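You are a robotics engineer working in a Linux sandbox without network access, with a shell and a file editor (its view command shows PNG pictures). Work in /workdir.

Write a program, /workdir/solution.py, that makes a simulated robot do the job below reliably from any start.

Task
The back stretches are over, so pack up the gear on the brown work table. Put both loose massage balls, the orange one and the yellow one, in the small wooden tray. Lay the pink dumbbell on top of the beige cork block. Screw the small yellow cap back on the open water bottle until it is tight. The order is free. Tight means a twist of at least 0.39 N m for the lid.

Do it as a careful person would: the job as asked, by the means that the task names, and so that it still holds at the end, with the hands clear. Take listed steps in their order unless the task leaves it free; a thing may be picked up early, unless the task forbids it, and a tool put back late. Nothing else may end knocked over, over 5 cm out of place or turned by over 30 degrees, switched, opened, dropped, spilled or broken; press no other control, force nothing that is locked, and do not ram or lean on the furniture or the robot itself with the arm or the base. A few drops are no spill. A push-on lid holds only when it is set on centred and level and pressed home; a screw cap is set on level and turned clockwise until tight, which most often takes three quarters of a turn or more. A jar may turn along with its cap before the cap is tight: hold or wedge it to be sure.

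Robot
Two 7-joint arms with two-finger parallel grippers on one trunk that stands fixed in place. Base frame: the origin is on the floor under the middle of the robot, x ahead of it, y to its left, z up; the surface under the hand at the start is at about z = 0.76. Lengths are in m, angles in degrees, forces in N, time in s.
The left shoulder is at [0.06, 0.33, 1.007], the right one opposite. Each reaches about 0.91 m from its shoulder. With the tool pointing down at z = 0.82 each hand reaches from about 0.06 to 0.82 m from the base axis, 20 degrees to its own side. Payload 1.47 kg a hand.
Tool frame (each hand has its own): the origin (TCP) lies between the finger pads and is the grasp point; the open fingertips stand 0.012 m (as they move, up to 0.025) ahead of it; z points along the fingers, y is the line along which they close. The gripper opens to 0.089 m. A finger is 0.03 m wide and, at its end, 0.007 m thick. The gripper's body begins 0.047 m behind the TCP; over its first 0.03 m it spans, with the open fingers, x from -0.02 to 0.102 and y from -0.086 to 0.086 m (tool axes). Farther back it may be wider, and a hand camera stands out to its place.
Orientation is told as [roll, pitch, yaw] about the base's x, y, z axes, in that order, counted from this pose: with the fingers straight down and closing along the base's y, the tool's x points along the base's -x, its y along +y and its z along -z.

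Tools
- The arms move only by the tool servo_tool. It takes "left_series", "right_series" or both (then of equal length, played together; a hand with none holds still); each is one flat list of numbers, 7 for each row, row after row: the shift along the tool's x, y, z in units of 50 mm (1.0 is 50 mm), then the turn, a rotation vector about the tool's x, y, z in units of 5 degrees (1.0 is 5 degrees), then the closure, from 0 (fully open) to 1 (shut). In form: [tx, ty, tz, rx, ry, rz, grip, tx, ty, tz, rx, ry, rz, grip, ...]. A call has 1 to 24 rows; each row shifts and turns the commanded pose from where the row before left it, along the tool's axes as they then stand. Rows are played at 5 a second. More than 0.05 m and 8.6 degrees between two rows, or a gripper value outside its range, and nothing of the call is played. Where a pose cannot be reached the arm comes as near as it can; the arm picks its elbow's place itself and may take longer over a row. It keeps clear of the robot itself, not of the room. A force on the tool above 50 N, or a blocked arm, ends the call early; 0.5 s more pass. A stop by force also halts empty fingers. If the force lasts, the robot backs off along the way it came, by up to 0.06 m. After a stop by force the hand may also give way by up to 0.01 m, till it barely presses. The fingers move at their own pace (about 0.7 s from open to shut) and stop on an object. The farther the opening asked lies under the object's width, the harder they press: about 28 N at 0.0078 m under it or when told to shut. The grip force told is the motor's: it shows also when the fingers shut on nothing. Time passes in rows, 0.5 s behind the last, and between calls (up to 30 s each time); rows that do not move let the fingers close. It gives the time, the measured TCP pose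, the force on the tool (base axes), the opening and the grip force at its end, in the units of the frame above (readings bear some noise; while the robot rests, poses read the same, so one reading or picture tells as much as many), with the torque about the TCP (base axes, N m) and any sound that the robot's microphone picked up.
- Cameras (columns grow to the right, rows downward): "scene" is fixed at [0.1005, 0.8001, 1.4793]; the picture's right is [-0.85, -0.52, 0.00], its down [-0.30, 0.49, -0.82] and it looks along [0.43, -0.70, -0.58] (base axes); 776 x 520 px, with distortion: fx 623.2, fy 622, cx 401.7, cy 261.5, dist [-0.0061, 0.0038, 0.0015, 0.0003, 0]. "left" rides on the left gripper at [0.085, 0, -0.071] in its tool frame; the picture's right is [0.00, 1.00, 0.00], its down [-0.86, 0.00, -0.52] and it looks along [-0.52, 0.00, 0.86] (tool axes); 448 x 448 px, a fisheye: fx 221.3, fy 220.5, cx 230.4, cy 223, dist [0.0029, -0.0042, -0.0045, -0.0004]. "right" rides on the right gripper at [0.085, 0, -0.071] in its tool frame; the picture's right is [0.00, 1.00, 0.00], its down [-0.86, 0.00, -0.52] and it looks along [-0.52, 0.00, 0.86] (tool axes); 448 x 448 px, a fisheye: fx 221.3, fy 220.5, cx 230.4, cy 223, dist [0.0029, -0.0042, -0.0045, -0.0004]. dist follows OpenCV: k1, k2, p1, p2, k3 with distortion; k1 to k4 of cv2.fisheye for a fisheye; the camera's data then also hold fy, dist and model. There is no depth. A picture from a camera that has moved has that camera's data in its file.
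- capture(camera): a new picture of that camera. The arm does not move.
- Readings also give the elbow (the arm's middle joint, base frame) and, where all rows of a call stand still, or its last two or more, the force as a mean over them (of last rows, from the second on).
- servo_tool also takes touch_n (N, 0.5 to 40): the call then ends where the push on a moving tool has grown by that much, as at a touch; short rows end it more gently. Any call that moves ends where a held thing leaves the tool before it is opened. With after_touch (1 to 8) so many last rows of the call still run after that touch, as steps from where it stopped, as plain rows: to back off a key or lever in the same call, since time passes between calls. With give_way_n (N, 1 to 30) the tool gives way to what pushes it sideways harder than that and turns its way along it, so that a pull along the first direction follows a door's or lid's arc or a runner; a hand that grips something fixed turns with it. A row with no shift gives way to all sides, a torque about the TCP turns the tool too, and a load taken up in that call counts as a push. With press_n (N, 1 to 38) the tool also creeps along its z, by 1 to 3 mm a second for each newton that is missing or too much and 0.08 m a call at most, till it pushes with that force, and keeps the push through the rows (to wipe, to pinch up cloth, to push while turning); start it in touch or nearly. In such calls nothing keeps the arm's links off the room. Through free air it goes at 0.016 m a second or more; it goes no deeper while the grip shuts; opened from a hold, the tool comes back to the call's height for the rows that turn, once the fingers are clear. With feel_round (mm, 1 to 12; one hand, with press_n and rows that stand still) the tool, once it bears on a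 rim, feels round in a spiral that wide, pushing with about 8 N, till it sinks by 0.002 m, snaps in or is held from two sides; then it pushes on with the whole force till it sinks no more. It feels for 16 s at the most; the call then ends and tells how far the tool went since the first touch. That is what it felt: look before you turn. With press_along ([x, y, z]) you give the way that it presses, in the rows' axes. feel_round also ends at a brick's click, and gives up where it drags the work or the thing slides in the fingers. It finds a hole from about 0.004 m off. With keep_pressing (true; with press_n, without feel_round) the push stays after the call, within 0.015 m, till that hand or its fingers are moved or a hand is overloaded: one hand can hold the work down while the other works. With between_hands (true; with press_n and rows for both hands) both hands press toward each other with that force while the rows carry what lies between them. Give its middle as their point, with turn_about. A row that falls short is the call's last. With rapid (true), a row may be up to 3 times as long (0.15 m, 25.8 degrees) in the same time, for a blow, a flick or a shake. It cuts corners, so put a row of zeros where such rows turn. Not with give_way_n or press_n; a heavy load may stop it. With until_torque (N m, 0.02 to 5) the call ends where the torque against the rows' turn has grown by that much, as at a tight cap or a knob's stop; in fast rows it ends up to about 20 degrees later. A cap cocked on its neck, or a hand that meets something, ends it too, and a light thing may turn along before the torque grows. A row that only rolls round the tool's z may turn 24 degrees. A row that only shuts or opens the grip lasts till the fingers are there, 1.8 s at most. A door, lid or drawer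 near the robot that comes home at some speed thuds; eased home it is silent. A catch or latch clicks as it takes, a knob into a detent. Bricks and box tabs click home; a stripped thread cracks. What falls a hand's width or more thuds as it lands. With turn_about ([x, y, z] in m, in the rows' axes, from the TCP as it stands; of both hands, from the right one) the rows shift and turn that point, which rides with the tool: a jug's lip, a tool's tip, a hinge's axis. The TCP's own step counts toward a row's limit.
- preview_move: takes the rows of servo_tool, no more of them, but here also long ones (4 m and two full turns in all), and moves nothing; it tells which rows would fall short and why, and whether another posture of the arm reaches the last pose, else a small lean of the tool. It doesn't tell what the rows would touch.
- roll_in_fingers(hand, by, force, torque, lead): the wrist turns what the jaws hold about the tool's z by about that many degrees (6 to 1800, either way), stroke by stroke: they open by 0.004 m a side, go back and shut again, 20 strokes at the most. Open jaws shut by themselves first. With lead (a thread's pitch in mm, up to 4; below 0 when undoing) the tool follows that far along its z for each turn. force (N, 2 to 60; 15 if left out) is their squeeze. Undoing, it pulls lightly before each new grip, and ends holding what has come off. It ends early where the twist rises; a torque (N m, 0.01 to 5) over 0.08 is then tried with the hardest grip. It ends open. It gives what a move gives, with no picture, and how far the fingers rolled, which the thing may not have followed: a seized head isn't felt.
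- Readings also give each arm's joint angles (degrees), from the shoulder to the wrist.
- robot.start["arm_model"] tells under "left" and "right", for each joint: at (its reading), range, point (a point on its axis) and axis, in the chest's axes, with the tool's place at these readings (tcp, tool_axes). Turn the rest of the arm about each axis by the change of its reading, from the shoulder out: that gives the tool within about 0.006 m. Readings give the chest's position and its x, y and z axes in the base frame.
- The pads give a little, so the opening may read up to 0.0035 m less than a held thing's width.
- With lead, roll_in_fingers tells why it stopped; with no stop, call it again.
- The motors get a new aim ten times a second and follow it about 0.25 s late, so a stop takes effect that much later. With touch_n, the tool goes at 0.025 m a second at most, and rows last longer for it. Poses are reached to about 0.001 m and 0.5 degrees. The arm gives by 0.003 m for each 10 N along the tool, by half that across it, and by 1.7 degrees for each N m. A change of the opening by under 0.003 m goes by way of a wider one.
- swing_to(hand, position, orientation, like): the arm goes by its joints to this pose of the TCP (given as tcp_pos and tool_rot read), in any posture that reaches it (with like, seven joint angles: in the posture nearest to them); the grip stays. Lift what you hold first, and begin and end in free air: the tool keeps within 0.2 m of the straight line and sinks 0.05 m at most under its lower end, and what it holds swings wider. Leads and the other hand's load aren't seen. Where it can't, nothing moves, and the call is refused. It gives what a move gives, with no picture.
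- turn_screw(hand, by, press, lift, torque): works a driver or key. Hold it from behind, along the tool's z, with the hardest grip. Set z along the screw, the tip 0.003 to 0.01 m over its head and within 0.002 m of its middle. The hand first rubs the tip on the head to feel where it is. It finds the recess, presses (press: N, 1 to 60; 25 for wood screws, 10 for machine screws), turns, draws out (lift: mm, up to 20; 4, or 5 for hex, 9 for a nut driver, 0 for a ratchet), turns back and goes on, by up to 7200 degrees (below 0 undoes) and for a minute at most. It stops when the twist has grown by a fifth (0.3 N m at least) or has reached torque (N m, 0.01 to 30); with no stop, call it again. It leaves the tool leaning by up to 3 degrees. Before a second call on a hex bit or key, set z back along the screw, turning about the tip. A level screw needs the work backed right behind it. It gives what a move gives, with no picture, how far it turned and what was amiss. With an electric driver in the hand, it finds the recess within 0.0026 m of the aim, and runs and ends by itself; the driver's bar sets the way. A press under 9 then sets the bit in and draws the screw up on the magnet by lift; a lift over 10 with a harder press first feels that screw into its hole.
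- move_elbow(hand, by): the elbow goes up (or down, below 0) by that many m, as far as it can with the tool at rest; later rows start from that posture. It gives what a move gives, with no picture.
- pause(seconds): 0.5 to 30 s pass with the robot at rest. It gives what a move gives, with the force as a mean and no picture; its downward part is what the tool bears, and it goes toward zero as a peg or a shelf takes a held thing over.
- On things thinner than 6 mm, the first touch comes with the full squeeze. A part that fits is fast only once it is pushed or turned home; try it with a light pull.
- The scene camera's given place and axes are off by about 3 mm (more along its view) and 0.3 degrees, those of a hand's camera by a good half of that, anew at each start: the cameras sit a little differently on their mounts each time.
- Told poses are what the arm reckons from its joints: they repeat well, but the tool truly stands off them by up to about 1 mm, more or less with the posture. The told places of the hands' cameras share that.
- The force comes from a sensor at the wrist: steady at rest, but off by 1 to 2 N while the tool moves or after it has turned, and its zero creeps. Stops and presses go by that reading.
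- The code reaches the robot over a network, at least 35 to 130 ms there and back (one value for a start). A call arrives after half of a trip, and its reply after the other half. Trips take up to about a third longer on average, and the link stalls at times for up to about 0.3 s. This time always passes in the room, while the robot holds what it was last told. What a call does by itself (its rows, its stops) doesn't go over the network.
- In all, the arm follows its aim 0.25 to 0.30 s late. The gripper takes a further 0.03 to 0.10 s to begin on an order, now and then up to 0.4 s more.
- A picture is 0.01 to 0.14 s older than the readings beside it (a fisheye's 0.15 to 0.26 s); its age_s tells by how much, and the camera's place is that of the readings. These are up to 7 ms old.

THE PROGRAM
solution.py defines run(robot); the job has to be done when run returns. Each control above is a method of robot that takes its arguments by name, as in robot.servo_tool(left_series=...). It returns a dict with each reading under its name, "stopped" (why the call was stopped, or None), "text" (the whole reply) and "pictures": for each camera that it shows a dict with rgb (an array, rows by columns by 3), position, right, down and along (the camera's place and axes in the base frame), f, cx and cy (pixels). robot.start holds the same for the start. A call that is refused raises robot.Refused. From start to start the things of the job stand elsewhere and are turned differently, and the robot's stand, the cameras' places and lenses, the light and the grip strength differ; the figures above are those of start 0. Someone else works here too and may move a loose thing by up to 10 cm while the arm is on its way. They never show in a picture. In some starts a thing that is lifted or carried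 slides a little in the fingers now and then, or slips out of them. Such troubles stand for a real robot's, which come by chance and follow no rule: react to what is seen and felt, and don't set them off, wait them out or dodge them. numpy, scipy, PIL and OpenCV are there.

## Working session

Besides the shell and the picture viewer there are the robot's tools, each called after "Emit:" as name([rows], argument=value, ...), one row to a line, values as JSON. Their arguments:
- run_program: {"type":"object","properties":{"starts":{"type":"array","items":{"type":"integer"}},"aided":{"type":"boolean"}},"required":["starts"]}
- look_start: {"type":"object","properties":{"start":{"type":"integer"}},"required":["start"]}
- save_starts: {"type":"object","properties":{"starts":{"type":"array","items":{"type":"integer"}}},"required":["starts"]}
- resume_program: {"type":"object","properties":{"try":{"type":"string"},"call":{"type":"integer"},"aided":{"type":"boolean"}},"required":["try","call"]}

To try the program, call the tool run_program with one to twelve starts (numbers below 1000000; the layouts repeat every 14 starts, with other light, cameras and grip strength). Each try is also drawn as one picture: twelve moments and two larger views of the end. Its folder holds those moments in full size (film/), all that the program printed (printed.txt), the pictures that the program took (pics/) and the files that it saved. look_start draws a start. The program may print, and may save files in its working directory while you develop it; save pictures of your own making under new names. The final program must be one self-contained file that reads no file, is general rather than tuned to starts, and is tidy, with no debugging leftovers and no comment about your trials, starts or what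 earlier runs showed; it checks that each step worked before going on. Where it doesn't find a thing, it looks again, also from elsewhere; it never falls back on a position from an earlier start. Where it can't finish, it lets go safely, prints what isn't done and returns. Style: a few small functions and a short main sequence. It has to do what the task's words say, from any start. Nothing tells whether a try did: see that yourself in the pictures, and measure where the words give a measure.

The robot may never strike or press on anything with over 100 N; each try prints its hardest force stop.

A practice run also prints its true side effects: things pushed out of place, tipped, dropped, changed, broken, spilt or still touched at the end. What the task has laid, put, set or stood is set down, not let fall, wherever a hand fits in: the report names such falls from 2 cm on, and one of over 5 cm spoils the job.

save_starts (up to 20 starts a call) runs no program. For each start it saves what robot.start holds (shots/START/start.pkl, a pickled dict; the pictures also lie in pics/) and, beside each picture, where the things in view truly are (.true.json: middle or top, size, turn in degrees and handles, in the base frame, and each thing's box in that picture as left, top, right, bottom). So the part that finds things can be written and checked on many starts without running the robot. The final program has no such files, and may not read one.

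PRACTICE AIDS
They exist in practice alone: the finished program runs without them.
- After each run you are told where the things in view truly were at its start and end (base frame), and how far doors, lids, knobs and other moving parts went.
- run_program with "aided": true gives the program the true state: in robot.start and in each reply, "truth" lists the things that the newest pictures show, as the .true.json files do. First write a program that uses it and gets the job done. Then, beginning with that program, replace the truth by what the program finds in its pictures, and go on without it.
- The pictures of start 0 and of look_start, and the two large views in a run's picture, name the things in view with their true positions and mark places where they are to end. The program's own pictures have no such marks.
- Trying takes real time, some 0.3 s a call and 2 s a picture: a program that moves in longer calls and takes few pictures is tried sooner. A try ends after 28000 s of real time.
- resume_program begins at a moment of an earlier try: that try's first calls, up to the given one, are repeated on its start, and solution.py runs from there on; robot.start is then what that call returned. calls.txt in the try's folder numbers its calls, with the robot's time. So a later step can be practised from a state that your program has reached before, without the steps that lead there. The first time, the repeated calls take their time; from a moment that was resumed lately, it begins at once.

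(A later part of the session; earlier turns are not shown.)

```bash
cd /workdir && ls && ls runs | tail -20 && cat src/10_head.py src/20_vision.py
```

```text
dev
pics
runs
shots
solution.py
src
src_v0
start0
009_start16
009_start3
009_start6
009_start9
011_start0
011_start10
011_start17
011_start25
011_start36
011_start5
011_start8
012_start0
012_start1
013_start1
013_start11
014_start1
014_start11
015_start1
015_start11
015_start9
"""Packs up the gear: balls into the tray, cap onto the bottle, dumbbell onto the cork block.

A thing's place is (x, y, height of its foot, turn). Lengths are in m and angles in radians.
"""
from collections import namedtuple
from contextlib import suppress
from functools import cache
from itertools import pairwise, product

import cv2
import numpy as np
from scipy import ndimage
from scipy.sparse.csgraph import dijkstra
from scipy.spatial.distance import cdist
from scipy.spatial.transform import Rotation

HANDS = ("left", "right")
OTHER = {"left": "right", "right": "left"}
BALLS = ("orange ball", "yellow ball")
UP = np.array([0.0, 0.0, 1.0])
FINGERS_DOWN = np.diag([-1.0, 1.0, -1.0])
DEG = np.pi / 180
ROUND = np.linspace(0, 2 * np.pi, 25)
TABLE = 0.76
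WIDE = 0.089
LIFT = 0.045
HOVER = 0.07
RELEASE = 0.009
TOUCH = 4
TWIST = 0.5
TRIES, ROUNDS = 3, 1
EASY_REACH, MOST_DRAWN = 0.862, 0.042

BALL_R = 0.0315
TRAY, TRAY_FLOOR, TRAY_WALL = (0.16, 0.09, 0.028), 0.006, 0.006
BLOCK = (0.228, 0.12, 0.076)
HANDLE_R, HANDLE_Z = 0.0135, 0.025
CAP_R, CAP_H = 0.016, 0.013
BOTTLE_R, BOTTLE_H = 0.032, 0.213
RING_R, RING_Z = (0.0125, 0.0155), (0.1965, 0.2015)
BALL_PLAY = TRAY[0] / 2 - TRAY_WALL - BALL_R
CAP_SEATED, CAP_HOME = 0.2067, 0.204
SUPPORTS = ("block", "tray")
OBLONG = (*SUPPORTS, "dumbbell")
BELONGS = {**dict.fromkeys(BALLS, "tray"), "cap": "bottle", "dumbbell": "block"}

# How well each thing has to match its outline to count as seen, in the order in which they are sought.
SEEN = {**dict.fromkeys(BALLS, 0.6), "dumbbell": 0.55, "cap": 0.5, "bottle": 0.24, "block": 0.62, "tray": 0.58}
FAMILIAR = 1.4

# How each thing is held: its width, the opening round it, the height of its middle, and the angles (degrees) to try.
Grip = namedtuple("Grip", "width opening height headings tilts leans")
GRIPS = {
    **dict.fromkeys(BALLS, Grip(2 * BALL_R, WIDE, BALL_R, range(0, 360, 15), (-15, 0, 15, 30, 42, 54), (-18, 0, 18))),
    "cap": Grip(2 * CAP_R, 0.052, CAP_H / 2, range(0, 360, 15), range(-24, 33, 8), (0,)),
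    "dumbbell": Grip(2 * HANDLE_R, 0.055, HANDLE_Z, (0, 180), range(-24, 49, 12), range(-32, 33, 8)),
}

# Where the left hand looks from (x, y, z, heading, tilt), the right one mirrored; it rests at the first.
LOOKOUTS = [(0.42, 0.40, 1.16, -0.2, 0.45), (0.68, 0.22, 1.16, 0, 0.7), (0.48, 0.02, 1.15, -0.5, 0.4),
            (0.68, 0.48, 1.14, 0, 0.6)]

# The space over the table that is searched and mapped.
CELL = 0.01
GRID = np.moveaxis(np.mgrid[0.3:1.2:CELL, -0.7:0.62:CELL, TABLE:TABLE + 0.2:CELL], 0, -1)

# Ramps (from no to yes) for the lower end of the hue, its upper end, the saturation and the brightness.
COLOURS = {
    "orange ball": ((8, 13), (38, 32), (0.64, 0.74), (0.7, 1.2)),
    "yellow ball": ((33, 40), (75, 66), (0.35, 0.55), (0.5, 0.9)),
    "cap": ((30, 38), (72, 64), (0.3, 0.5), (0.5, 0.9)),
    "bottle": ((28, 36), (72, 64), (0.25, 0.5), (0.7, 1.2)),
    "dumbbell": ((-42, -32), (2, -6), (0.3, 0.45), (0.4, 0.7)),
    "block": ((24, 28), (44, 39), (0.28, 0.38), (0.6, 1.0)),
    "tray": ((23.5, 27.5), (44, 39), (0.25, 0.35), (0.4, 0.9)),
    "label": ((-92, -91), (272, 271), (0.4, 0.25), (0.8, 1.2)),
    "ground": ((-2, 5), (44, 39), (0.15, 0.25), (0.2, 0.4)),
}

# Rounded boxes in each thing's own frame: middle, half sizes, rounding.
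SOLIDS = {
    **{ball: [((0, 0, BALL_R), (0, 0, 0), BALL_R)] for ball in BALLS},
    "tray": [((0, 0, TRAY[2] / 2), np.divide(TRAY, 2) - 0.005, 0.005)],
    "block": [((0, 0, BLOCK[2] / 2), np.divide(BLOCK, 2) - 0.007, 0.007)],
    "dumbbell": [((x, 0, HANDLE_Z), (0.004, 0.011, 0.009), 0.016) for x in (-0.068, 0.068)]
    + [((0, 0, HANDLE_Z), (0.05, 0, 0), HANDLE_R)],
    "cap": [((0, 0, 0), (0, 0, 0), CAP_R)],
    "bottle": [((0, 0, 0.075), (0, 0, 0.075), BOTTLE_R), ((0, 0, 0.18), (0, 0, 0.02), 0.018)],
}

# Capsules round the arm in each link's own frame: link, one end, the other end, radius.
LINKS = [
    (1, (0, 0, 0), (0, 0, 0.08), 0.06), (1, (0.07, 0, 0.07), (0.16, 0, 0), 0.06),
    (2, (-0.08, 0, 0), (0, 0.052, 0), 0.062), (3, (0, 0, -0.075), (0.085, 0.078, -0.065), 0.058),
    (3, (0.09, 0.078, -0.01), (0.17, 0.078, 0), 0.057), (4, (-0.11, 0, -0.03), (0, 0, -0.04), 0.053),
    (5, (0, 0, 0.018), (0, 0.076, 0), 0.055), (5, (0.04, 0.076, 0), (0.1, 0.076, 0), 0.05),
    (6, (0, -0.015, -0.112), (0, 0.015, -0.112), 0.042), (6, (0, -0.03, -0.075), (0, 0.03, -0.075), 0.033),
    (6, (-0.035, -0.01, -0.1), (-0.035, 0.01, -0.1), 0.025), (6, (0.055, 0, -0.108), (0.089, 0, -0.081), 0.023),
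]

Choice = namedtuple("Choice", "cost hand position axes posture outside")
Hold = namedtuple("Hold", "name hand position axes place load")


class Trouble(Exception):
    """A step did not go as planned."""


# ---------------------------------------------------------------- geometry

def unit(v):
    return v / np.linalg.norm(v, axis=-1, keepdims=True)


def turn(vector):
    return Rotation.from_rotvec(vector).as_matrix()


def turn_between(a, b):
    return Rotation.from_matrix(b @ np.swapaxes(a, -1, -2)).as_rotvec()


def aim(heading, tilt, lean=0.0):
    """Tool axes with the camera toward heading, the fingers tilted that way from straight down and leant aside."""
    return turn(heading * UP) @ turn([lean, 0, 0]) @ turn([0, -tilt, 0]) @ np.diag([1.0, -1.0, -1.0])


def heading_of(axes):
    return np.arctan2(axes[0, 1], -axes[1, 1])


def wrapped(angle):
    return (angle + np.pi) % (2 * np.pi) - np.pi


def placed(points, place):
    return np.asarray(points) @ turn(place[3] * UP).T + place[:3]


def within(points, place):
    return (points - place[:3]) @ turn(place[3] * UP)


def follow(position, axes, place, new_place):
    """Where a tool pose goes when it moves along with a thing."""
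    return placed(within(position, place), new_place), turn((new_place[3] - place[3]) * UP) @ axes


def apart(a, b):
    return np.linalg.norm(a[:2] - b[:2])


def fingertip(opening):
    """How far the fingertips stand ahead of the TCP; they swing on links."""
    return np.sqrt(0.055 ** 2 - (opening / 2 - 0.009) ** 2) - 0.03


def lowest(axes, opening):
    """How far the lowest corner of the fingers is under the TCP."""
    return abs(axes[2]) @ (0.015, opening / 2 + 0.007, fingertip(opening))


def distance_to(name, place, points):
    local = within(points, place)
    gaps = [np.linalg.norm(np.maximum(abs(local - middle) - half, 0), axis=-1) - rounding
            for middle, half, rounding in SOLIDS[name]]
    if name == "tray":
        return np.maximum(gaps[0], (np.divide(TRAY[:2], 2) - TRAY_WALL - abs(local[..., :2])).min(axis=-1))
    return np.min(gaps, axis=0)


class Arm:
    """One arm's kinematics and shape. Joint angles come in batches, one posture to a row."""

    def __init__(self, start, hand):
        model, chest, axes = start["arm_model"][hand], start["chest position"], np.array(start["chest axes"])
        self.side = 1 if hand == "right" else -1
        self.zero = np.radians(model["at"])
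        self.low, self.high = (np.radians(model["range"]) + [8 * DEG, -8 * DEG]).T
        self.low[3], self.high[5] = 34 * DEG, 125 * DEG  # no straight elbow, no folded wrist
        self.points, self.axes = model["point"] @ axes + chest, unit(model["axis"] @ axes)
        self.tcp = model["tcp"] @ axes + chest
        self.tool_axes = Rotation.from_matrix((model["tool_axes"] @ axes).T).as_matrix()
        self.shoulder = self.points[0]
        frames = self.link_frames()
        self.hull = np.array([[link, *(frames[link][0] + p @ frames[link][1]), radius]
                              for link, a, b, radius in LINKS for p in np.linspace(a, b, 3)])

    def link_frames(self):
        shoulder, _, upper, elbow, wrist, _, flange = self.points

        def frame(origin, along, toward, joint):
            return origin, np.array([along, unit(toward - (toward @ along) * along), self.side * self.axes[joint]])

        arm, forearm = unit(upper - shoulder), self.axes[4] * np.sign(self.axes[4] @ (wrist - elbow))
        return {1: frame(shoulder, arm, elbow - upper, 1), 2: frame(upper, arm, elbow - upper, 3),
                3: frame(elbow, forearm, wrist - elbow, 3), 4: frame(wrist, forearm, wrist - elbow, 5),
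                5: frame(wrist, self.tool_axes[:, 2], flange - wrist, 5), 6: (self.tcp, self.tool_axes.T)}

    def bearing(self, point):
        return np.arctan2(point[..., 1] - self.shoulder[1], point[..., 0] - self.shoulder[0])

    def links(self, q):
        """Each link's turn and shift away from the model's posture."""
        turns = turn(((q - self.zero)[..., None] * self.axes).reshape(-1, 3)).reshape(-1, 7, 3, 3)
        shifts = self.points - np.einsum("nlij,lj->nli", turns, self.points)
        for i in range(1, 7):
            shifts[:, i] = shifts[:, i - 1] + np.einsum("nij,nj->ni", turns[:, i - 1], shifts[:, i])
            turns[:, i] = turns[:, i - 1] @ turns[:, i]
        return turns, shifts

    def tool(self, q):
        turns, shifts = self.links(q)
        return turns[:, 6] @ self.tcp + shifts[:, 6], turns[:, 6] @ self.tool_axes

    def solve(self, q, position, axes, rounds=4, ease=np.ones(7)):
        """Goes from q to the tool poses by least joint motion, as the servo does; tells which got there."""
        for _ in range(rounds):
            turns, shifts = self.links(q)
            tcp = turns[:, 6] @ self.tcp + shifts[:, 6]
            error = np.hstack([position - tcp, 0.3 * turn_between(turns[:, 6] @ self.tool_axes, axes)])
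            hinges = np.einsum("nlij,lj->nli", turns, self.axes)
            levers = tcp[:, None] - np.einsum("nlij,lj->nli", turns, self.points) - shifts
            jacobian = np.concatenate([np.cross(hinges, levers), 0.3 * hinges], axis=2)
            eased = jacobian * np.asarray(ease)[:, None]
            step = (eased @ np.linalg.solve(jacobian.mT @ eased + 1e-5 * np.eye(6), error[..., None]))[..., 0]
            q = q + step / np.maximum(1, abs(step).max(axis=1, keepdims=True) / 0.4)
        return q, (np.linalg.norm(error, axis=1) < 5e-4) & ((q > self.low) & (q < self.high)).all(axis=1)

    def posture(self, position, axes, swivel=0.0, wrist=0.0):
        """Elbow-up postures for the tool poses."""
        q = np.tile([0, 0.3, swivel, 1.9, wrist, 1.0, 0], (len(position), 1))
        q[:, 0] = self.side * self.bearing(position) - swivel
        q, _ = self.solve(q, position, axes, 25, (1, 1, 0.02, 1, 1, 1, 20))
        q[:, 4::2] = wrapped(q[:, 4::2])
        return self.solve(q, position, axes)

    def spheres(self, q, opening, load=()):
        """Middles and radii of spheres round the arm, its fingers and a load (x, y, z, radius in tool axes)."""
        finger = [(-0.009, 0.004, 0.006, 0.006), (0.009, 0.004, 0.006, 0.006), (-0.007, 0.008, 0.025, 0.009),
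                  (0.007, 0.008, 0.025, 0.009), (0, 0.014, 0.046, 0.015), (0, 0.026, 0.072, 0.018)]
        hand = np.array([(x, side * (opening / 2 + out), fingertip(opening) - back, radius)
                         for x, out, back, radius in finger for side in (-1, 1)] + list(load))
        hull = np.vstack([self.hull, np.c_[[6] * len(hand), self.tcp + hand[:, :3] @ self.tool_axes.T, hand[:, 3]]])
        turns, shifts = self.links(q)
        link = hull[:, 0].astype(int)
        return np.einsum("nsij,sj->nsi", turns[:, link], hull[:, 1:4]) + shifts[:, link], hull[:, 4]


# ---------------------------------------------------------------- vision

def band(radii, heights, angles):
    return np.array([(r * np.cos(a), r * np.sin(a), z) for r, z, a in product(radii, heights, angles)])


@cache
def sphere():
    return np.vstack([band([np.cos(a)], [np.sin(a)], ROUND) for a in np.linspace(-1.4, 1.4, 9)])


@cache
def coloured_parts(name):
    """Points on the convex parts that bear a thing's colour; of the clear bottle, that is its neck ring."""
    if name == "cap":
        return [band([CAP_R], (0, CAP_H - 0.001), ROUND)]
    if name == "bottle":
        return [band(RING_R, RING_Z, ROUND[i:i + 3]) for i in range(0, 24, 2)]
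    return [np.vstack([corner + rounding * sphere()
                       for corner in np.unique(middle + np.array([*product((-1, 1), repeat=3)]) * half, axis=0)])
            for middle, half, rounding in SOLIDS[name]]


def silhouette(parts, size):
    """Fills the convex parts, given in pixels, on a square picture."""
    picture = np.zeros((4 * size, 4 * size), np.uint8)
    for part in parts:
        cv2.fillConvexPoly(picture, cv2.convexHull(np.round(32 * part + 12).astype(np.int32)), 255, shift=3)
    return cv2.resize(picture, (size, size), interpolation=cv2.INTER_AREA) / np.float32(255)


def ramp(values, zero, one):
    return np.clip((values - zero) / (one - zero), 0, 1)


class View:
    """A picture with its camera. Colours are counted against that of the bare table in it."""

    def __init__(self, camera, robot_spheres):
        self.camera, self.position = camera, np.asarray(camera["position"])
        smooth = cv2.GaussianBlur(camera["rgb"].astype(np.float32) / 255, (0, 0), 0.7)
        hue, saturation, value = cv2.split(cv2.cvtColor(smooth, cv2.COLOR_RGB2HSV))
        hue = (hue + 90) % 360 - 90
        samples = self.sample(cv2.merge([hue, saturation, value]), GRID[8:-20, 20:-20, 0]).reshape(-1, 3)
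        wood = samples[(abs(samples[:, 0] - 18) < 9) & (samples[:, 1] > 0.3) & (samples[:, 2] > 0.1)]
        table_hue, table_saturation, table_value = np.median(wood, axis=0) if len(wood) > 50 else (19, 0.5, 0.3)
        self.hue, self.value = hue - np.float32(0.7 * (table_hue - 19)), value / np.float32(table_value)
        self.saturation = 1 - (1 - saturation) * np.float32((0.5 / (1 - table_saturation)) ** 0.7)
        self.ground, self.free = self.likeness("ground"), np.ones_like(value)
        for middle, radius in robot_spheres:
            ray = middle - self.position
            if np.linalg.norm(ray) > radius + 0.03 and unit(ray) @ camera["along"] > 0.3:
                self.blot(self.free, middle + radius * sphere())

    def likeness(self, name):
        low, high, saturation, value = COLOURS[name]
        return (ramp(self.hue, *low) * ramp(self.hue, *high)
                * ramp(self.saturation, *saturation) * ramp(self.value, *value))

    def project(self, points):
        camera, k = self.camera, self.camera["dist"]
        x, y, z = np.moveaxis((points - self.position) @ np.c_[camera["right"], camera["down"], camera["along"]], -1, 0)
        if camera["model"] == "fisheye":
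            radius = np.hypot(x, y) + 1e-9
            angle = np.arctan2(radius, z)
            scale = angle * np.polyval([*k[::-1], 1], np.minimum(angle, 1.4) ** 2) / radius
            x, y = x * scale, y * scale
        else:
            x, y = np.clip([x, y] / np.maximum(z, 1e-3), -2, 2)
            r2 = x * x + y * y
            scale = np.polyval([k[4], k[1], k[0], 1], r2) + 2 * (k[2] * y + k[3] * x)
            x, y = x * scale + k[3] * r2, y * scale + k[2] * r2
        return np.float32(np.stack([camera["f"] * x + camera["cx"], camera["fy"] * y + camera["cy"]], axis=-1))

    def across(self, point):
        """The directions to the right and downward, square to the line of sight to a point."""
        along = unit(point - self.position)
        right = unit(np.cross(self.camera["down"], along))
        return np.array([right, np.cross(along, right)])

    def sample(self, image, sheet):
        """What an image of this view holds where a sheet of points in space shows; 0 outside it."""
        return cv2.remap(image, self.project(sheet), None, cv2.INTER_LINEAR)

    def blot(self, image, points):
        outline = cv2.convexHull(np.round(self.project(points)).astype(np.int32))
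        cv2.fillConvexPoly(image, outline, 0)
        cv2.polylines(image, [outline], True, 0, 4)

    def evidence(self, name, things):
        """An image of how much each pixel has a thing's colour and how much it counts: not where it may be hidden."""
        colour = self.likeness(name)
        least = ramp(self.value, 0.5, 0.9) if name in ("bottle", "cap") else 0.3
        weight = self.free * np.clip(colour + self.ground * (name != "cap"), least, 1)
        for other, place in things.items():
            if other != name and (name in SUPPORTS or other not in SUPPORTS):
                for part in coloured_parts(other):
                    self.blot(weight, placed(part, place))
        return cv2.merge([colour, weight])


def close_up(view, evidence, name, place, size=96):
    """Cuts out the surroundings of a place: colour, weight and a function that draws the thing there."""
    points = placed(np.vstack(coloured_parts(name)), place)
    middle = points.mean(axis=0)
    pixel = 2 * (1.2 * np.linalg.norm(points - middle, axis=1).max() + 0.009) / size
    along, depth, axes = unit(middle - view.position), np.linalg.norm(middle - view.position), view.across(middle)
    sheet = middle + (np.mgrid[:size, :size].T - size / 2) * pixel @ axes

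    def draw(at):
        rays = [placed(part, at) - view.position for part in coloured_parts(name)]
        return silhouette([ray @ axes.T / (ray @ along)[:, None] * depth / pixel + size / 2 for ray in rays], size)

    return *cv2.split(view.sample(evidence, sheet)), draw


def fit(name, views, things, place, directions=np.eye(3)[:2]):
    """Moves a thing's outline until it covers its colour in the views; gives the place and the match (0 to 1)."""
    crops = [close_up(view, view.evidence(name, things), name, place) for view in views]
    free = np.array([[*0.001 * direction, 0] for direction in directions] + [[0, 0, 0, 0.015]] * (name in OBLONG))

    def misfit(at, blur):
        return np.concatenate([cv2.GaussianBlur(weight * (draw(at) - colour), (0, 0), blur).ravel()
                               for colour, weight, draw in crops])

    for blur in (6, 5, 4, 3, 2, 2):
        slopes = np.array([misfit(place + step / 2, blur) - misfit(place - step / 2, blur) for step in free])
        steps = np.linalg.solve(slopes @ slopes.T + 1e-3 * np.eye(len(free)), slopes @ misfit(place, blur))
        place = place - np.clip(steps, -8, 8) @ free
    common, either = 0, 1
    for colour, weight, draw in crops:
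        shape = draw(place)
        around = cv2.dilate(shape, np.ones((25, 25), np.uint8))
        common += (weight * np.minimum(shape, colour)).sum()
        either += (weight * around * np.maximum(shape, colour)).sum() + 0.08 * shape.sum() / len(crops)
    return place, common / either


def triangulate(name, views, things, place):
    """A thing's place, height included, where the lines of sight to it meet."""
    lines, offsets = [], []
    for view in views:
        across = view.across(placed(np.vstack(coloured_parts(name)), place).mean(axis=0))
        seen, match = fit(name, [view], things, fit(name, [view], things, place, across)[0], across)
        if match * FAMILIAR < SEEN[name]:
            raise Trouble(f"the {name} is not to be seen from both hands")
        lines += list(across)
        offsets += list(across @ seen[:3])
    return np.r_[np.linalg.lstsq(lines, offsets)[0], place[3]]


def guesses(name, views, things, foot, count=3, cell=0.004):
    """Likely places of a thing standing at the height foot: where the views agree on its colour and footprint."""
    parts = coloured_parts(name)
    (x0, y0, _), (x1, y1, _) = GRID[0, 0, 0], GRID[-1, -1, 0]
    x, y = np.mgrid[x0:x1:cell, y0:y1:cell]

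    def agreement(colour, height):
        sheet = np.dstack([x, y, np.full_like(x, foot + height)])
        shown, weight = np.moveaxis([view.sample(view.evidence(colour, things), sheet) for view in views], -1, 0)
        return (shown * weight).sum(axis=0) / (weight.sum(axis=0) + np.float32(0.1))

    agreed, scores = agreement(name, np.vstack(parts)[:, 2].mean()), []
    if name == "tray":
        agreed = np.max([agreed] + [agreement(ball, TRAY[2]) for ball in BALLS], axis=0)
    headings = np.arange(0, np.pi, 10 * DEG) if name in OBLONG else [0]
    for heading in headings:
        inside = silhouette([(part @ turn(heading * UP).T)[:, 1::-1] / cell + 40 for part in parts], 81)
        around = cv2.dilate(inside, np.ones((9, 9), np.uint8)) - inside
        scores.append(cv2.filter2D(agreed ** 3, -1, inside / inside.sum() - 0.6 * around / around.sum()))
    if name == "bottle":
        body = np.prod([cv2.GaussianBlur(agreement("label", height), (0, 0), 4) for height in (0.05, 0.11)], axis=0)
        scores = [cv2.GaussianBlur(agreed ** 2, (0, 0), 3.5) * body]
    scores = np.array(scores)
    for _ in range(count):
        k, i, j = np.unravel_index(scores.argmax(), scores.shape)
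        yield np.array([x[i, j], y[i, j], foot, headings[k]])
        scores[:, np.hypot(x - x[i, j], y - y[i, j]) < 0.06] = -1


def find(name, views, things, last_seen):
    """A thing's best place in the views, and the match; less evidence will do where it was last seen."""
    feet = [TABLE] + [TABLE + BLOCK[2]] * (name in BELONGS)
    found = [fit(name, views, things, guess) for foot in feet for guess in guesses(name, views, things, foot)]
    if last_seen is not None:
        place, match = fit(name, views, things, last_seen)
        found.append((place, match * (FAMILIAR if apart(place, last_seen) < 0.015 else 1)))
    return max(found, key=lambda candidate: candidate[1])


def map_clutter(views, things):
    """The distance from each cell of GRID to whatever else stands on the table."""
    solid = np.ones(GRID.shape[:3], bool)
    for view in views:
        known = view.ground + view.likeness("dumbbell") + view.likeness("cap")
        for level in range(GRID.shape[2]):
            solid[..., level] &= view.sample(known, GRID[:, :, level]) < 0.5
    for name, place in things.items():
        solid &= distance_to(name, place, GRID) > (0.03 if name == "bottle" else 0.01)
    solid = ndimage.binary_opening(solid, np.ones((2, 2, 1)))
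    solid[..., 2:] = np.logical_and.accumulate(solid[..., 2:], axis=2)
    solid[..., :2] = solid[..., 2:3]
    return (ndimage.distance_transform_edt(~solid) - 0.7) * CELL
```

```bash
cd /workdir && cat src/30_rig.py src/40_skills.py
```

```text
# ---------------------------------------------------------------- the robot and what it knows

class Rig:
    """The robot's newest readings, the places of the things and the plain moves."""

    def __init__(self, robot):
        self.robot, self.readings = robot, dict(robot.start)
        self.arms = {hand: Arm(robot.start, hand) for hand in HANDS}
        self.closure = dict.fromkeys(HANDS, 0.0)
        self.things, self.clutter, self.hold = {}, None, None
        self.tray_drawn, self.cap_tight = 0.0, False
        self.random = np.random.default_rng(0)

    def call(self, control, **arguments):
        try:
            reply = getattr(self.robot, control)(**arguments)
        except self.robot.Refused as refusal:
            raise Trouble(f"{control} was refused: {refusal}") from refusal
        self.readings.update(reply)
        return reply

    def view(self, camera, mask_robot=True):
        """A new picture, taken once the arms have settled."""
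        self.call("pause", seconds=0.5)
        spheres = [sphere for hand in HANDS for sphere in zip(*self.body(hand)) if mask_robot]
        return View(self.call("capture", camera=camera)["pictures"][camera], spheres)

    def pose(self, hand):
        angles = Rotation.from_euler("xyz", self.readings[f"{hand}_tool_rot"], degrees=True)
        return np.array(self.readings[f"{hand}_tcp_pos"]), angles.as_matrix() @ FINGERS_DOWN

    def joints(self, hand):
        return np.radians([self.readings[f"{hand}_joint angles"]])

    def opening(self, hand):
        return self.readings[f"{hand}_grip_width"]

    def play(self, hand, steps, **options):
        """Plays steps (shift and turn in tool axes); tells why they were stopped, if they were."""
        rows = np.c_[np.divide(steps, [0.05] * 3 + [5 * DEG] * 3), [self.closure[hand]] * len(steps)]
        for first in range(0, len(rows), 24):
            reply = self.call("servo_tool", **{f"{hand}_series": rows[first:first + 24].ravel().tolist()}, **options)
            if reply["stopped"]:
                return reply["stopped"]
        return None

    def grip(self, hand, opening):
        self.closure[hand] = 1 - min(opening / WIDE, 1)
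        self.play(hand, np.zeros((2, 6)))
        return self.opening(hand)

    def feel(self, hand, *poses, pace=0.03, **options):
        """Goes in straight lines through the poses; tells why it was stopped, if it was."""
        (position, axes), steps = self.pose(hand), []
        for goal, goal_axes in poses:
            shift, twist = goal - position, turn_between(axes, goal_axes)
            count = int(max(np.linalg.norm(shift) / pace, np.linalg.norm(twist) / (7 * DEG))) + 1
            for i in range(count):
                now = turn(twist * i / count) @ axes
                steps.append(np.r_[shift @ now, twist @ now] / count)
            position, axes = goal, goal_axes
        return self.play(hand, steps, **options)

    def move(self, hand, *poses, **options):
        stopped = self.feel(hand, *poses, **options)
        if stopped or np.linalg.norm(self.pose(hand)[0] - poses[-1][0]) > 0.008:
            raise Trouble(f"the {hand} hand did not arrive: {stopped or 'it fell short'}")

    def held_place(self):
        """Where the held thing is, unless it has slid in the fingers."""
        hold = self.hold
        (position, axes), middle = self.pose(hold.hand), GRIPS[hold.name].height * UP
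        foot = position + axes @ hold.axes.T @ (hold.place[:3] + middle - hold.position) - middle
        return np.r_[foot, hold.place[3] + heading_of(axes) - heading_of(hold.axes)]

    def load(self, hand):
        return self.hold.load if self.hold and self.hold.hand == hand else ()

    def body(self, hand):
        middles, radii = self.arms[hand].spheres(self.joints(hand), self.opening(hand), self.load(hand))
        return middles[0], radii

    def clearance(self, hand, q, opening, load=(), without=(), other=None):
        """The least gap between each posture and the table, the things, the clutter and the other arm."""
        middles, radii = self.arms[hand].spheres(q, opening, load)
        others, other_radii = other or self.body(OTHER[hand])
        gaps = [(cdist(middles.reshape(-1, 3), others) - other_radii).min(axis=1).reshape(middles.shape[:2])]
        gaps += [distance_to(name, place, middles) for name, place in self.things.items() if name not in without]
        if self.clutter is not None:
            mapped = ndimage.map_coordinates(self.clutter, (middles - GRID[0, 0, 0]).T / CELL, order=1, mode="nearest")
            gaps.append(mapped.T + np.maximum(middles[..., 2] - GRID[0, 0, -1, 2], 0))
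        above_table = (middles[..., 2] - radii > TABLE).all(axis=1)
        return np.where(above_table, (np.min(gaps, axis=0) - radii).min(axis=1), -1.0)


# ---------------------------------------------------------------- planning

def crowding(gap):
    """The cost of passing things closely; endless where they are touched."""
    return np.where(gap > 0, 3 * np.maximum(1 - gap / 0.025, 0) ** 2, np.inf)


def strain(arm, q):
    """The cost of postures near the joints' ends."""
    return (np.maximum(1 - np.minimum(q - arm.low, arm.high - q) / 0.4, 0) ** 2).sum(axis=1)


def trace(rig, hand, q, position, axes, steps, opening, **setting):
    """Foresees straight moves from postures q: the postures at the end and the least gaps on the way."""
    arm = rig.arms[hand]
    q = np.broadcast_to(q, (len(position), 7))
    start, start_axes = arm.tool(q)
    twist, gap = turn_between(start_axes, axes), np.full(len(q), np.inf)
    for part in np.arange(1, steps + 1) / steps:
        q, reached = arm.solve(q, start + part * (position - start), turn(part * twist) @ start_axes)
        gap = np.minimum(gap, np.where(reached, rig.clearance(hand, q, opening, **setting), -1))
    return q, gap


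def raised(arm, q):
    """Postures above this one, each higher and a little nearer the shoulder than the last."""
    (position,), axes = arm.tool(q)
    inward = unit((arm.shoulder - position) * [1, 1, 0]) * (apart(arm.shoulder, position) > 0.55)
    for rise in (0.07, 0.14, 0.21, 0.28):
        q, reached = arm.solve(q, position + rise * (UP + 0.4 * inward), axes, 8)
        if reached[0]:
            yield q


def plan_swing(rig, hand, start, goal):
    """Postures that lead clear of everything from start to goal, found on a small roadmap."""
    arm, opening, load = rig.arms[hand], rig.opening(hand), rig.load(hand)
    nodes = np.vstack([start, goal, lookout(arm), *raised(arm, start), *raised(arm, goal)])
    allowance = max(0.003 - rig.clearance(hand, start, opening, load)[0], 0)
    for _ in range(4):
        a, b = np.triu_indices(len(nodes), 1)
        ways = np.linspace(nodes[a], nodes[b], 32, axis=1)
        gaps = rig.clearance(hand, ways.reshape(-1, 7), opening, load).reshape(len(a), -1)
        cost = np.zeros((len(nodes),) * 2)
        cost[a, b] = (0.5 + 0.3 * abs(nodes[a] - nodes[b]).max(axis=1) + crowding(gaps.min(axis=1) + allowance * (a == 0))
                      + 20 * np.maximum(0.04 - gaps[:, 6:-6].min(axis=1), 0))
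        total, onward = dijkstra(cost, directed=False, indices=1, return_predecessors=True)
        if np.isfinite(total[0]):
            route = [0]
            while route[-1] != 1:
                route.append(onward[route[-1]])
            return nodes[route]
        pairs = nodes[rig.random.integers(len(nodes), size=(2, 200))]
        fresh = pairs[0] + rig.random.random((200, 7)) * (pairs[1] - pairs[0]) + rig.random.normal(0, 0.2, (200, 7))
        fresh = np.clip(fresh, arm.low, arm.high)
        nodes = np.vstack([nodes, fresh[rig.clearance(hand, fresh, opening, load) > 0.05][:10]])
    raise Trouble(f"there is no clear way for the {hand} arm")


def swing(rig, hand, goal):
    """Takes the arm by its joints to a posture."""
    arm = rig.arms[hand]
    if abs(goal - rig.joints(hand)).max() < 0.01:
        return
    for a, b in pairwise(plan_swing(rig, hand, rig.joints(hand), goal)):
        postures = np.linspace(a, b, int(abs(b - a)[:6].max() / (80 * DEG)) + 2)[1:]
        for q, position, axes in zip(postures, *arm.tool(postures)):
            angles = Rotation.from_matrix(axes @ FINGERS_DOWN).as_euler("xyz", degrees=True)
            reply = rig.call("swing_to", hand=hand, position=position.tolist(), orientation=angles.tolist(),
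                             like=np.degrees(q).tolist())
            if reply["stopped"]:
                raise Trouble(f"the {hand} arm was stopped: {reply['stopped']}")


def lookout(arm, number=0):
    x, y, z, heading, tilt = LOOKOUTS[number]
    return arm.posture(np.array([[x, -arm.side * y, z]]), aim(-arm.side * heading, tilt)[None])[0]


def is_level(axes):
    return axes[..., 2:, 2] > -0.3


def way_out(axes):
    """The way a hand leaves a thing: straight back if it is level, else between that and straight up."""
    return unit(UP * ~is_level(axes) - axes[..., 2])


def rank_poses(rig, hand, poses, opening, seed=(), **setting):
    """Sorts (position, axes, cost) by how well the hand gets in and out; adds the postures there and outside."""
    if not poses:
        return []
    arm = rig.arms[hand]
    position, axes, cost = map(np.array, zip(*poses))
    q, reached = arm.posture(position, axes, *seed)
    if not reached.any():
        return []
    position, axes, cost, q = position[reached], axes[reached], cost[reached], q[reached]
    outside, gap = trace(rig, hand, q, position + HOVER * way_out(axes), axes, 4, opening, **setting)
    gap = np.minimum(gap, rig.clearance(hand, q, opening, **setting))
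    cost = cost + crowding(gap) + np.maximum(strain(arm, q), strain(arm, outside))
    return [Choice(cost[i], hand, position[i], axes[i], q[[i]], outside[[i]])
            for i in np.argsort(cost) if np.isfinite(cost[i])]


def vantage(name, axes, whence):
    """The level step away from a goal after which the hand and its load no longer hide it from the camera."""
    if name == "dumbbell":
        return np.copysign(0.09, axes[:2, 1] @ whence[:2]) * axes[:, 1] * [1, 1, 0]
    return -0.14 * (name in BALLS) * axes[:, 2] * [1, 1, 0]


def plan_carry(rig, hold, q, goals):
    """The lowest clear route from posture q to above a goal, by way of a pose from which the camera sees that."""
    hand, opening = hold.hand, GRIPS[hold.name].width
    (start,), (start_axes,) = rig.arms[hand].tool(q)
    lifted, routes = start + LIFT * UP * (rig.clearance(hand, q, opening, hold.load)[0] < 0.01), []
    for goal, rise, aside in product(goals, (0, 0.05, 0.12, 0.2), (0, -0.1, 0.1, -0.2, 0.2)):
        above = goal.position + LIFT * UP
        before = above + vantage(hold.name, goal.axes, start - above)
        level = max(lifted[2], above[2]) + rise
        across = unit(np.cross(before - start + [1e-6, 0, 0], UP))
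        halfway = np.r_[((start + before) / 2 + aside * across)[:2], level]
        poses = [(lifted, start_axes), (lifted + rise * way_out(start_axes), start_axes),
                 (halfway, turn(turn_between(start_axes, goal.axes) / 2) @ start_axes),
                 (before + rise * way_out(goal.axes), goal.axes), (before, goal.axes), (above, goal.axes)]
        routes.append((goal.cost + 8 * rise + 2 * abs(aside), poses))
    gap, worst = np.inf, 0
    for leg, steps in enumerate((1, 4, 12, 12, 4, 3)):
        position, axes = map(np.array, zip(*(poses[leg] for _, poses in routes)))
        q, leg_gap = trace(rig, hand, q, position, axes, steps, opening, load=hold.load, without=[hold.name])
        gap, worst = np.minimum(gap, leg_gap), np.maximum(worst, strain(rig.arms[hand], q))
    costs = [cost for cost, _ in routes] + crowding(gap) + worst
    return costs.min(), routes[costs.argmin()][1] if np.isfinite(costs.min()) else None


# ---------------------------------------------------------------- looking

def identify(rig, views):
    """The places of the things that the views show."""
    things = {}
    for name, enough in SEEN.items():
        if name == "bottle" and is_capped(things):
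            things[name] = np.r_[things["cap"][:2], TABLE, 0]
        elif not (rig.hold and rig.hold.name == name):
            place, match = find(name, views, things, rig.things.get(name))
            if match > enough:
                things[name] = place
    return things


def survey(rig):
    """Looks over the table with the free hands, and again from elsewhere as long as a thing is missing."""
    views = [rig.view(rig.hold.hand)] if rig.hold else []
    for number in range(1, len(LOOKOUTS)):
        for hand, stop in product(HANDS, (number, 0)):
            if not rig.load(hand):
                with suppress(Trouble):
                    swing(rig, hand, lookout(rig.arms[hand], stop))
                views.append(rig.view(hand))
        views.append(rig.view("scene"))
        things = identify(rig, views)
        if len(things) + bool(rig.hold) == len(SEEN):
            break
    rig.things = things
    if not rig.hold:
        rig.clutter = map_clutter(views, things)


def confirm(rig, name, views):
    """Refines a thing's place from close by; it has to be about where it was expected."""
    expected = rig.things[name]
    place, match = fit(name, views, rig.things | ({rig.hold.name: rig.held_place()} if rig.hold else {}), expected)
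    if match * FAMILIAR < SEEN[name] or apart(place, expected) > 0.015 or abs(place[3] - expected[3]) > 8 * DEG:
        raise Trouble(f"the {name} is not where it was")
    rig.things[name] = place
    return place


def is_capped(things):
    return "cap" in things and bool(things["cap"][2] > TABLE + RING_Z[0])


def balls_in_tray(things):
    """How far along the tray each ball in it lies."""
    spots = {ball: within(things[ball][:3], things["tray"]) for ball in BALLS if ball in things}
    return {ball: spot[0] for ball, spot in spots.items() if all(abs(spot) < (BALL_PLAY + 0.02, 0.025, TRAY[2]))}


def is_done(rig, name):
    things = rig.things
    if name not in things or BELONGS[name] not in things:
        return False
    if name == "cap":
        return rig.cap_tight and is_capped(things)
    if name == "dumbbell":
        parts = within(placed([middle for middle, _, _ in SOLIDS[name]], things[name]), things["block"])
        return all(z > BLOCK[2] and abs(x) < BLOCK[0] / 2 - 0.02 and abs(y) < BLOCK[1] / 2 - 0.02 for x, y, z in parts)
    balls = balls_in_tray(things)
    return len(balls) == 2 or abs(balls.get(name, 0)) > 2 * BALL_R - BALL_PLAY  # the first must leave room


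# ---------------------------------------------------------------- choosing grasps and places

def grasp_poses(arm, name, place, floor):
    """Tool poses with a thing between the pads and the fingers above a floor, each with a cost."""
    grip = GRIPS[name]
    for heading, tilt, lean in product(*map(np.radians, (grip.headings, grip.tilts, grip.leans))):
        axes = aim(place[3] + heading, tilt, lean)
        position = place[:3] + grip.height * UP - 0.005 * axes[:, 2]
        rise = max(floor + 0.002 + max(lowest(axes, grip.width), lowest(axes, grip.opening)) - position[2], 0)
        upward = UP if name in BALLS else UP - axes[2, 1] * axes[:, 1]
        askew = wrapped(place[3] + heading - arm.bearing(place))
        yield position + rise * upward / upward[2], axes, abs(tilt) + abs(lean) + 60 * rise + 0.1 * askew ** 2


def tray_slots(rig, hand, name):
    """Places for a ball, with costs: the far end of the empty tray, else the room beside the first ball."""
    tray = rig.things["tray"]
    first = [along for ball, along in balls_in_tray(rig.things).items() if ball != name]
    near = np.sign(within(rig.arms[hand].shoulder, tray))
    if first:
        room = BALL_PLAY + abs(first[0]) - 2 * BALL_R
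        slots = [(-np.sign(first[0]) * (BALL_PLAY - room / 2), 0)] if room > 0 else []
    else:
        slots = [(-near[0] * (BALL_PLAY - 0.005 - short), near[1] * short / 2) for short in (0, 0.006, 0.012)]
    return [(np.r_[placed([*slot, TRAY_FLOOR], tray), tray[3]], cost) for cost, slot in enumerate(slots)]


def proper_places(rig, hand, name):
    """Where a thing is to go, with costs. The cap faces the camera of the hand that will hold the bottle."""
    support = rig.things[BELONGS[name]]
    if name == "dumbbell":
        return [(support + [0, 0, BLOCK[2], (way + askew) * DEG], abs(askew) / 8)
                for way, askew in product((0, 180), (0, -12, 12))]
    if name == "cap":
        return [(np.r_[support[:3] + CAP_SEATED * UP, heading_of(clasp.axes) + way], clasp.cost)
                for clasp in bottle_clasps(rig, OTHER[hand])[:1] for way in (0, np.pi)]
    return tray_slots(rig, hand, name)


def spare_places(rig, hand, name):
    """Roomy places on the table that both hands reach, with costs."""
    area = np.s_[15:40:3, 45:96:3, 2]
    points, gaps = GRID[area].reshape(-1, 3), [rig.clutter[area].ravel()]
    gaps += [distance_to(other, place, points) for other, place in rig.things.items() if other != name]
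    return [(np.r_[points[i, :2], TABLE, rig.arms[hand].bearing(points[i]) + way], 0.2 * rank)
            for rank, i in enumerate(np.argsort(-np.min(gaps, axis=0))[:3]) for way in (0, np.pi)]


def bottle_clasps(rig, hand):
    """Ways to hold the bottle from the side, best first, that leave the other hand room to turn over it."""
    arm, other, bottle = rig.arms[hand], rig.arms[OTHER[hand]], rig.things["bottle"]
    turning, _ = other.posture(np.tile(bottle[:3] + (CAP_HOME + 0.025) * UP, (13, 1)),
                               np.array([aim(heading, 0) for heading in ROUND[::2]]))
    middles, radii = other.spheres(turning, GRIPS["cap"].opening)
    setting = dict(without=["bottle", "cap"], other=(np.vstack(middles), np.tile(radii, len(turning))))
    poses = []
    for askew, tilt, height in product(np.radians(range(-75, 76, 15)), (88 * DEG, 92 * DEG), (0.125,)):
        axes = aim(arm.bearing(bottle) + arm.side * askew, tilt)
        poses.append((bottle[:3] + height * UP - 0.005 * axes[:, 2], axes, abs(askew - 25 * DEG)))
    clasps = [clasp for seed in product((-0.7, 0, 0.7), (-2.4, -1.4, 0, 1.4, 2.4))
              for clasp in rank_poses(rig, hand, poses, WIDE, seed, **setting)]
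    return sorted(clasps, key=lambda clasp: clasp.cost + 0.05 * abs(clasp.outside - lookout(arm)).sum())


def hold_of(name, hand, position, axes, place):
    """What a hand holds that shuts on a thing in this pose; the round cap is counted as facing the hand's way."""
    load = [(*(placed(middle, place) - position) @ axes, rounding + np.linalg.norm(half[1:]))
            for middle, half, rounding in SOLIDS[name]]
    return Hold(name, hand, position, axes, np.r_[place[:3], heading_of(axes)] if name == "cap" else place, load)


def rank_goals(rig, hold, places):
    """The best tool poses that set the held thing on one of the places."""
    arm, poses = rig.arms[hold.hand], []
    for place, cost in places:
        if hold.name in BALLS:
            rim = TABLE + TRAY[2] * (place[2] > TABLE)
            poses += [(*pose, cost + more) for *pose, more in grasp_poses(arm, hold.name, place, rim)]
        else:
            poses.append((*follow(hold.position, hold.axes, hold.place, place), cost))
    without = [hold.name, "tray"] + ["bottle"] * (hold.name == "cap") + ["block"] * (hold.name == "dumbbell")
    return rank_poses(rig, hold.hand, poses, GRIPS[hold.name].width + RELEASE, without=without)[:3]


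def choose_grasp(rig, name, destination):
    """The best grasp, by either hand, from which the thing can also be carried to the destination; or None."""
    place, options = rig.things[name], []
    for hand in HANDS:
        poses = list(grasp_poses(rig.arms[hand], name, place, place[2]))
        places, goals = destination(rig, hand, name), None
        for grasp in rank_poses(rig, hand, poses, GRIPS[name].opening, without=[name])[:12]:
            hold = hold_of(name, hand, grasp.position, grasp.axes, place)
            if goals is None or name not in BALLS:
                goals = rank_goals(rig, hold, places)
            if goals:
                options.append((grasp.cost + goals[0].cost, grasp, hold, goals))
    best, best_cost = None, np.inf
    for least_cost, grasp, hold, goals in sorted(options, key=lambda option: option[0]):
        if least_cost < best_cost - 0.5:
            cost = grasp.cost + plan_carry(rig, hold, grasp.posture, goals)[0]
            if cost < best_cost:
                best, best_cost = grasp, cost
    return best
```

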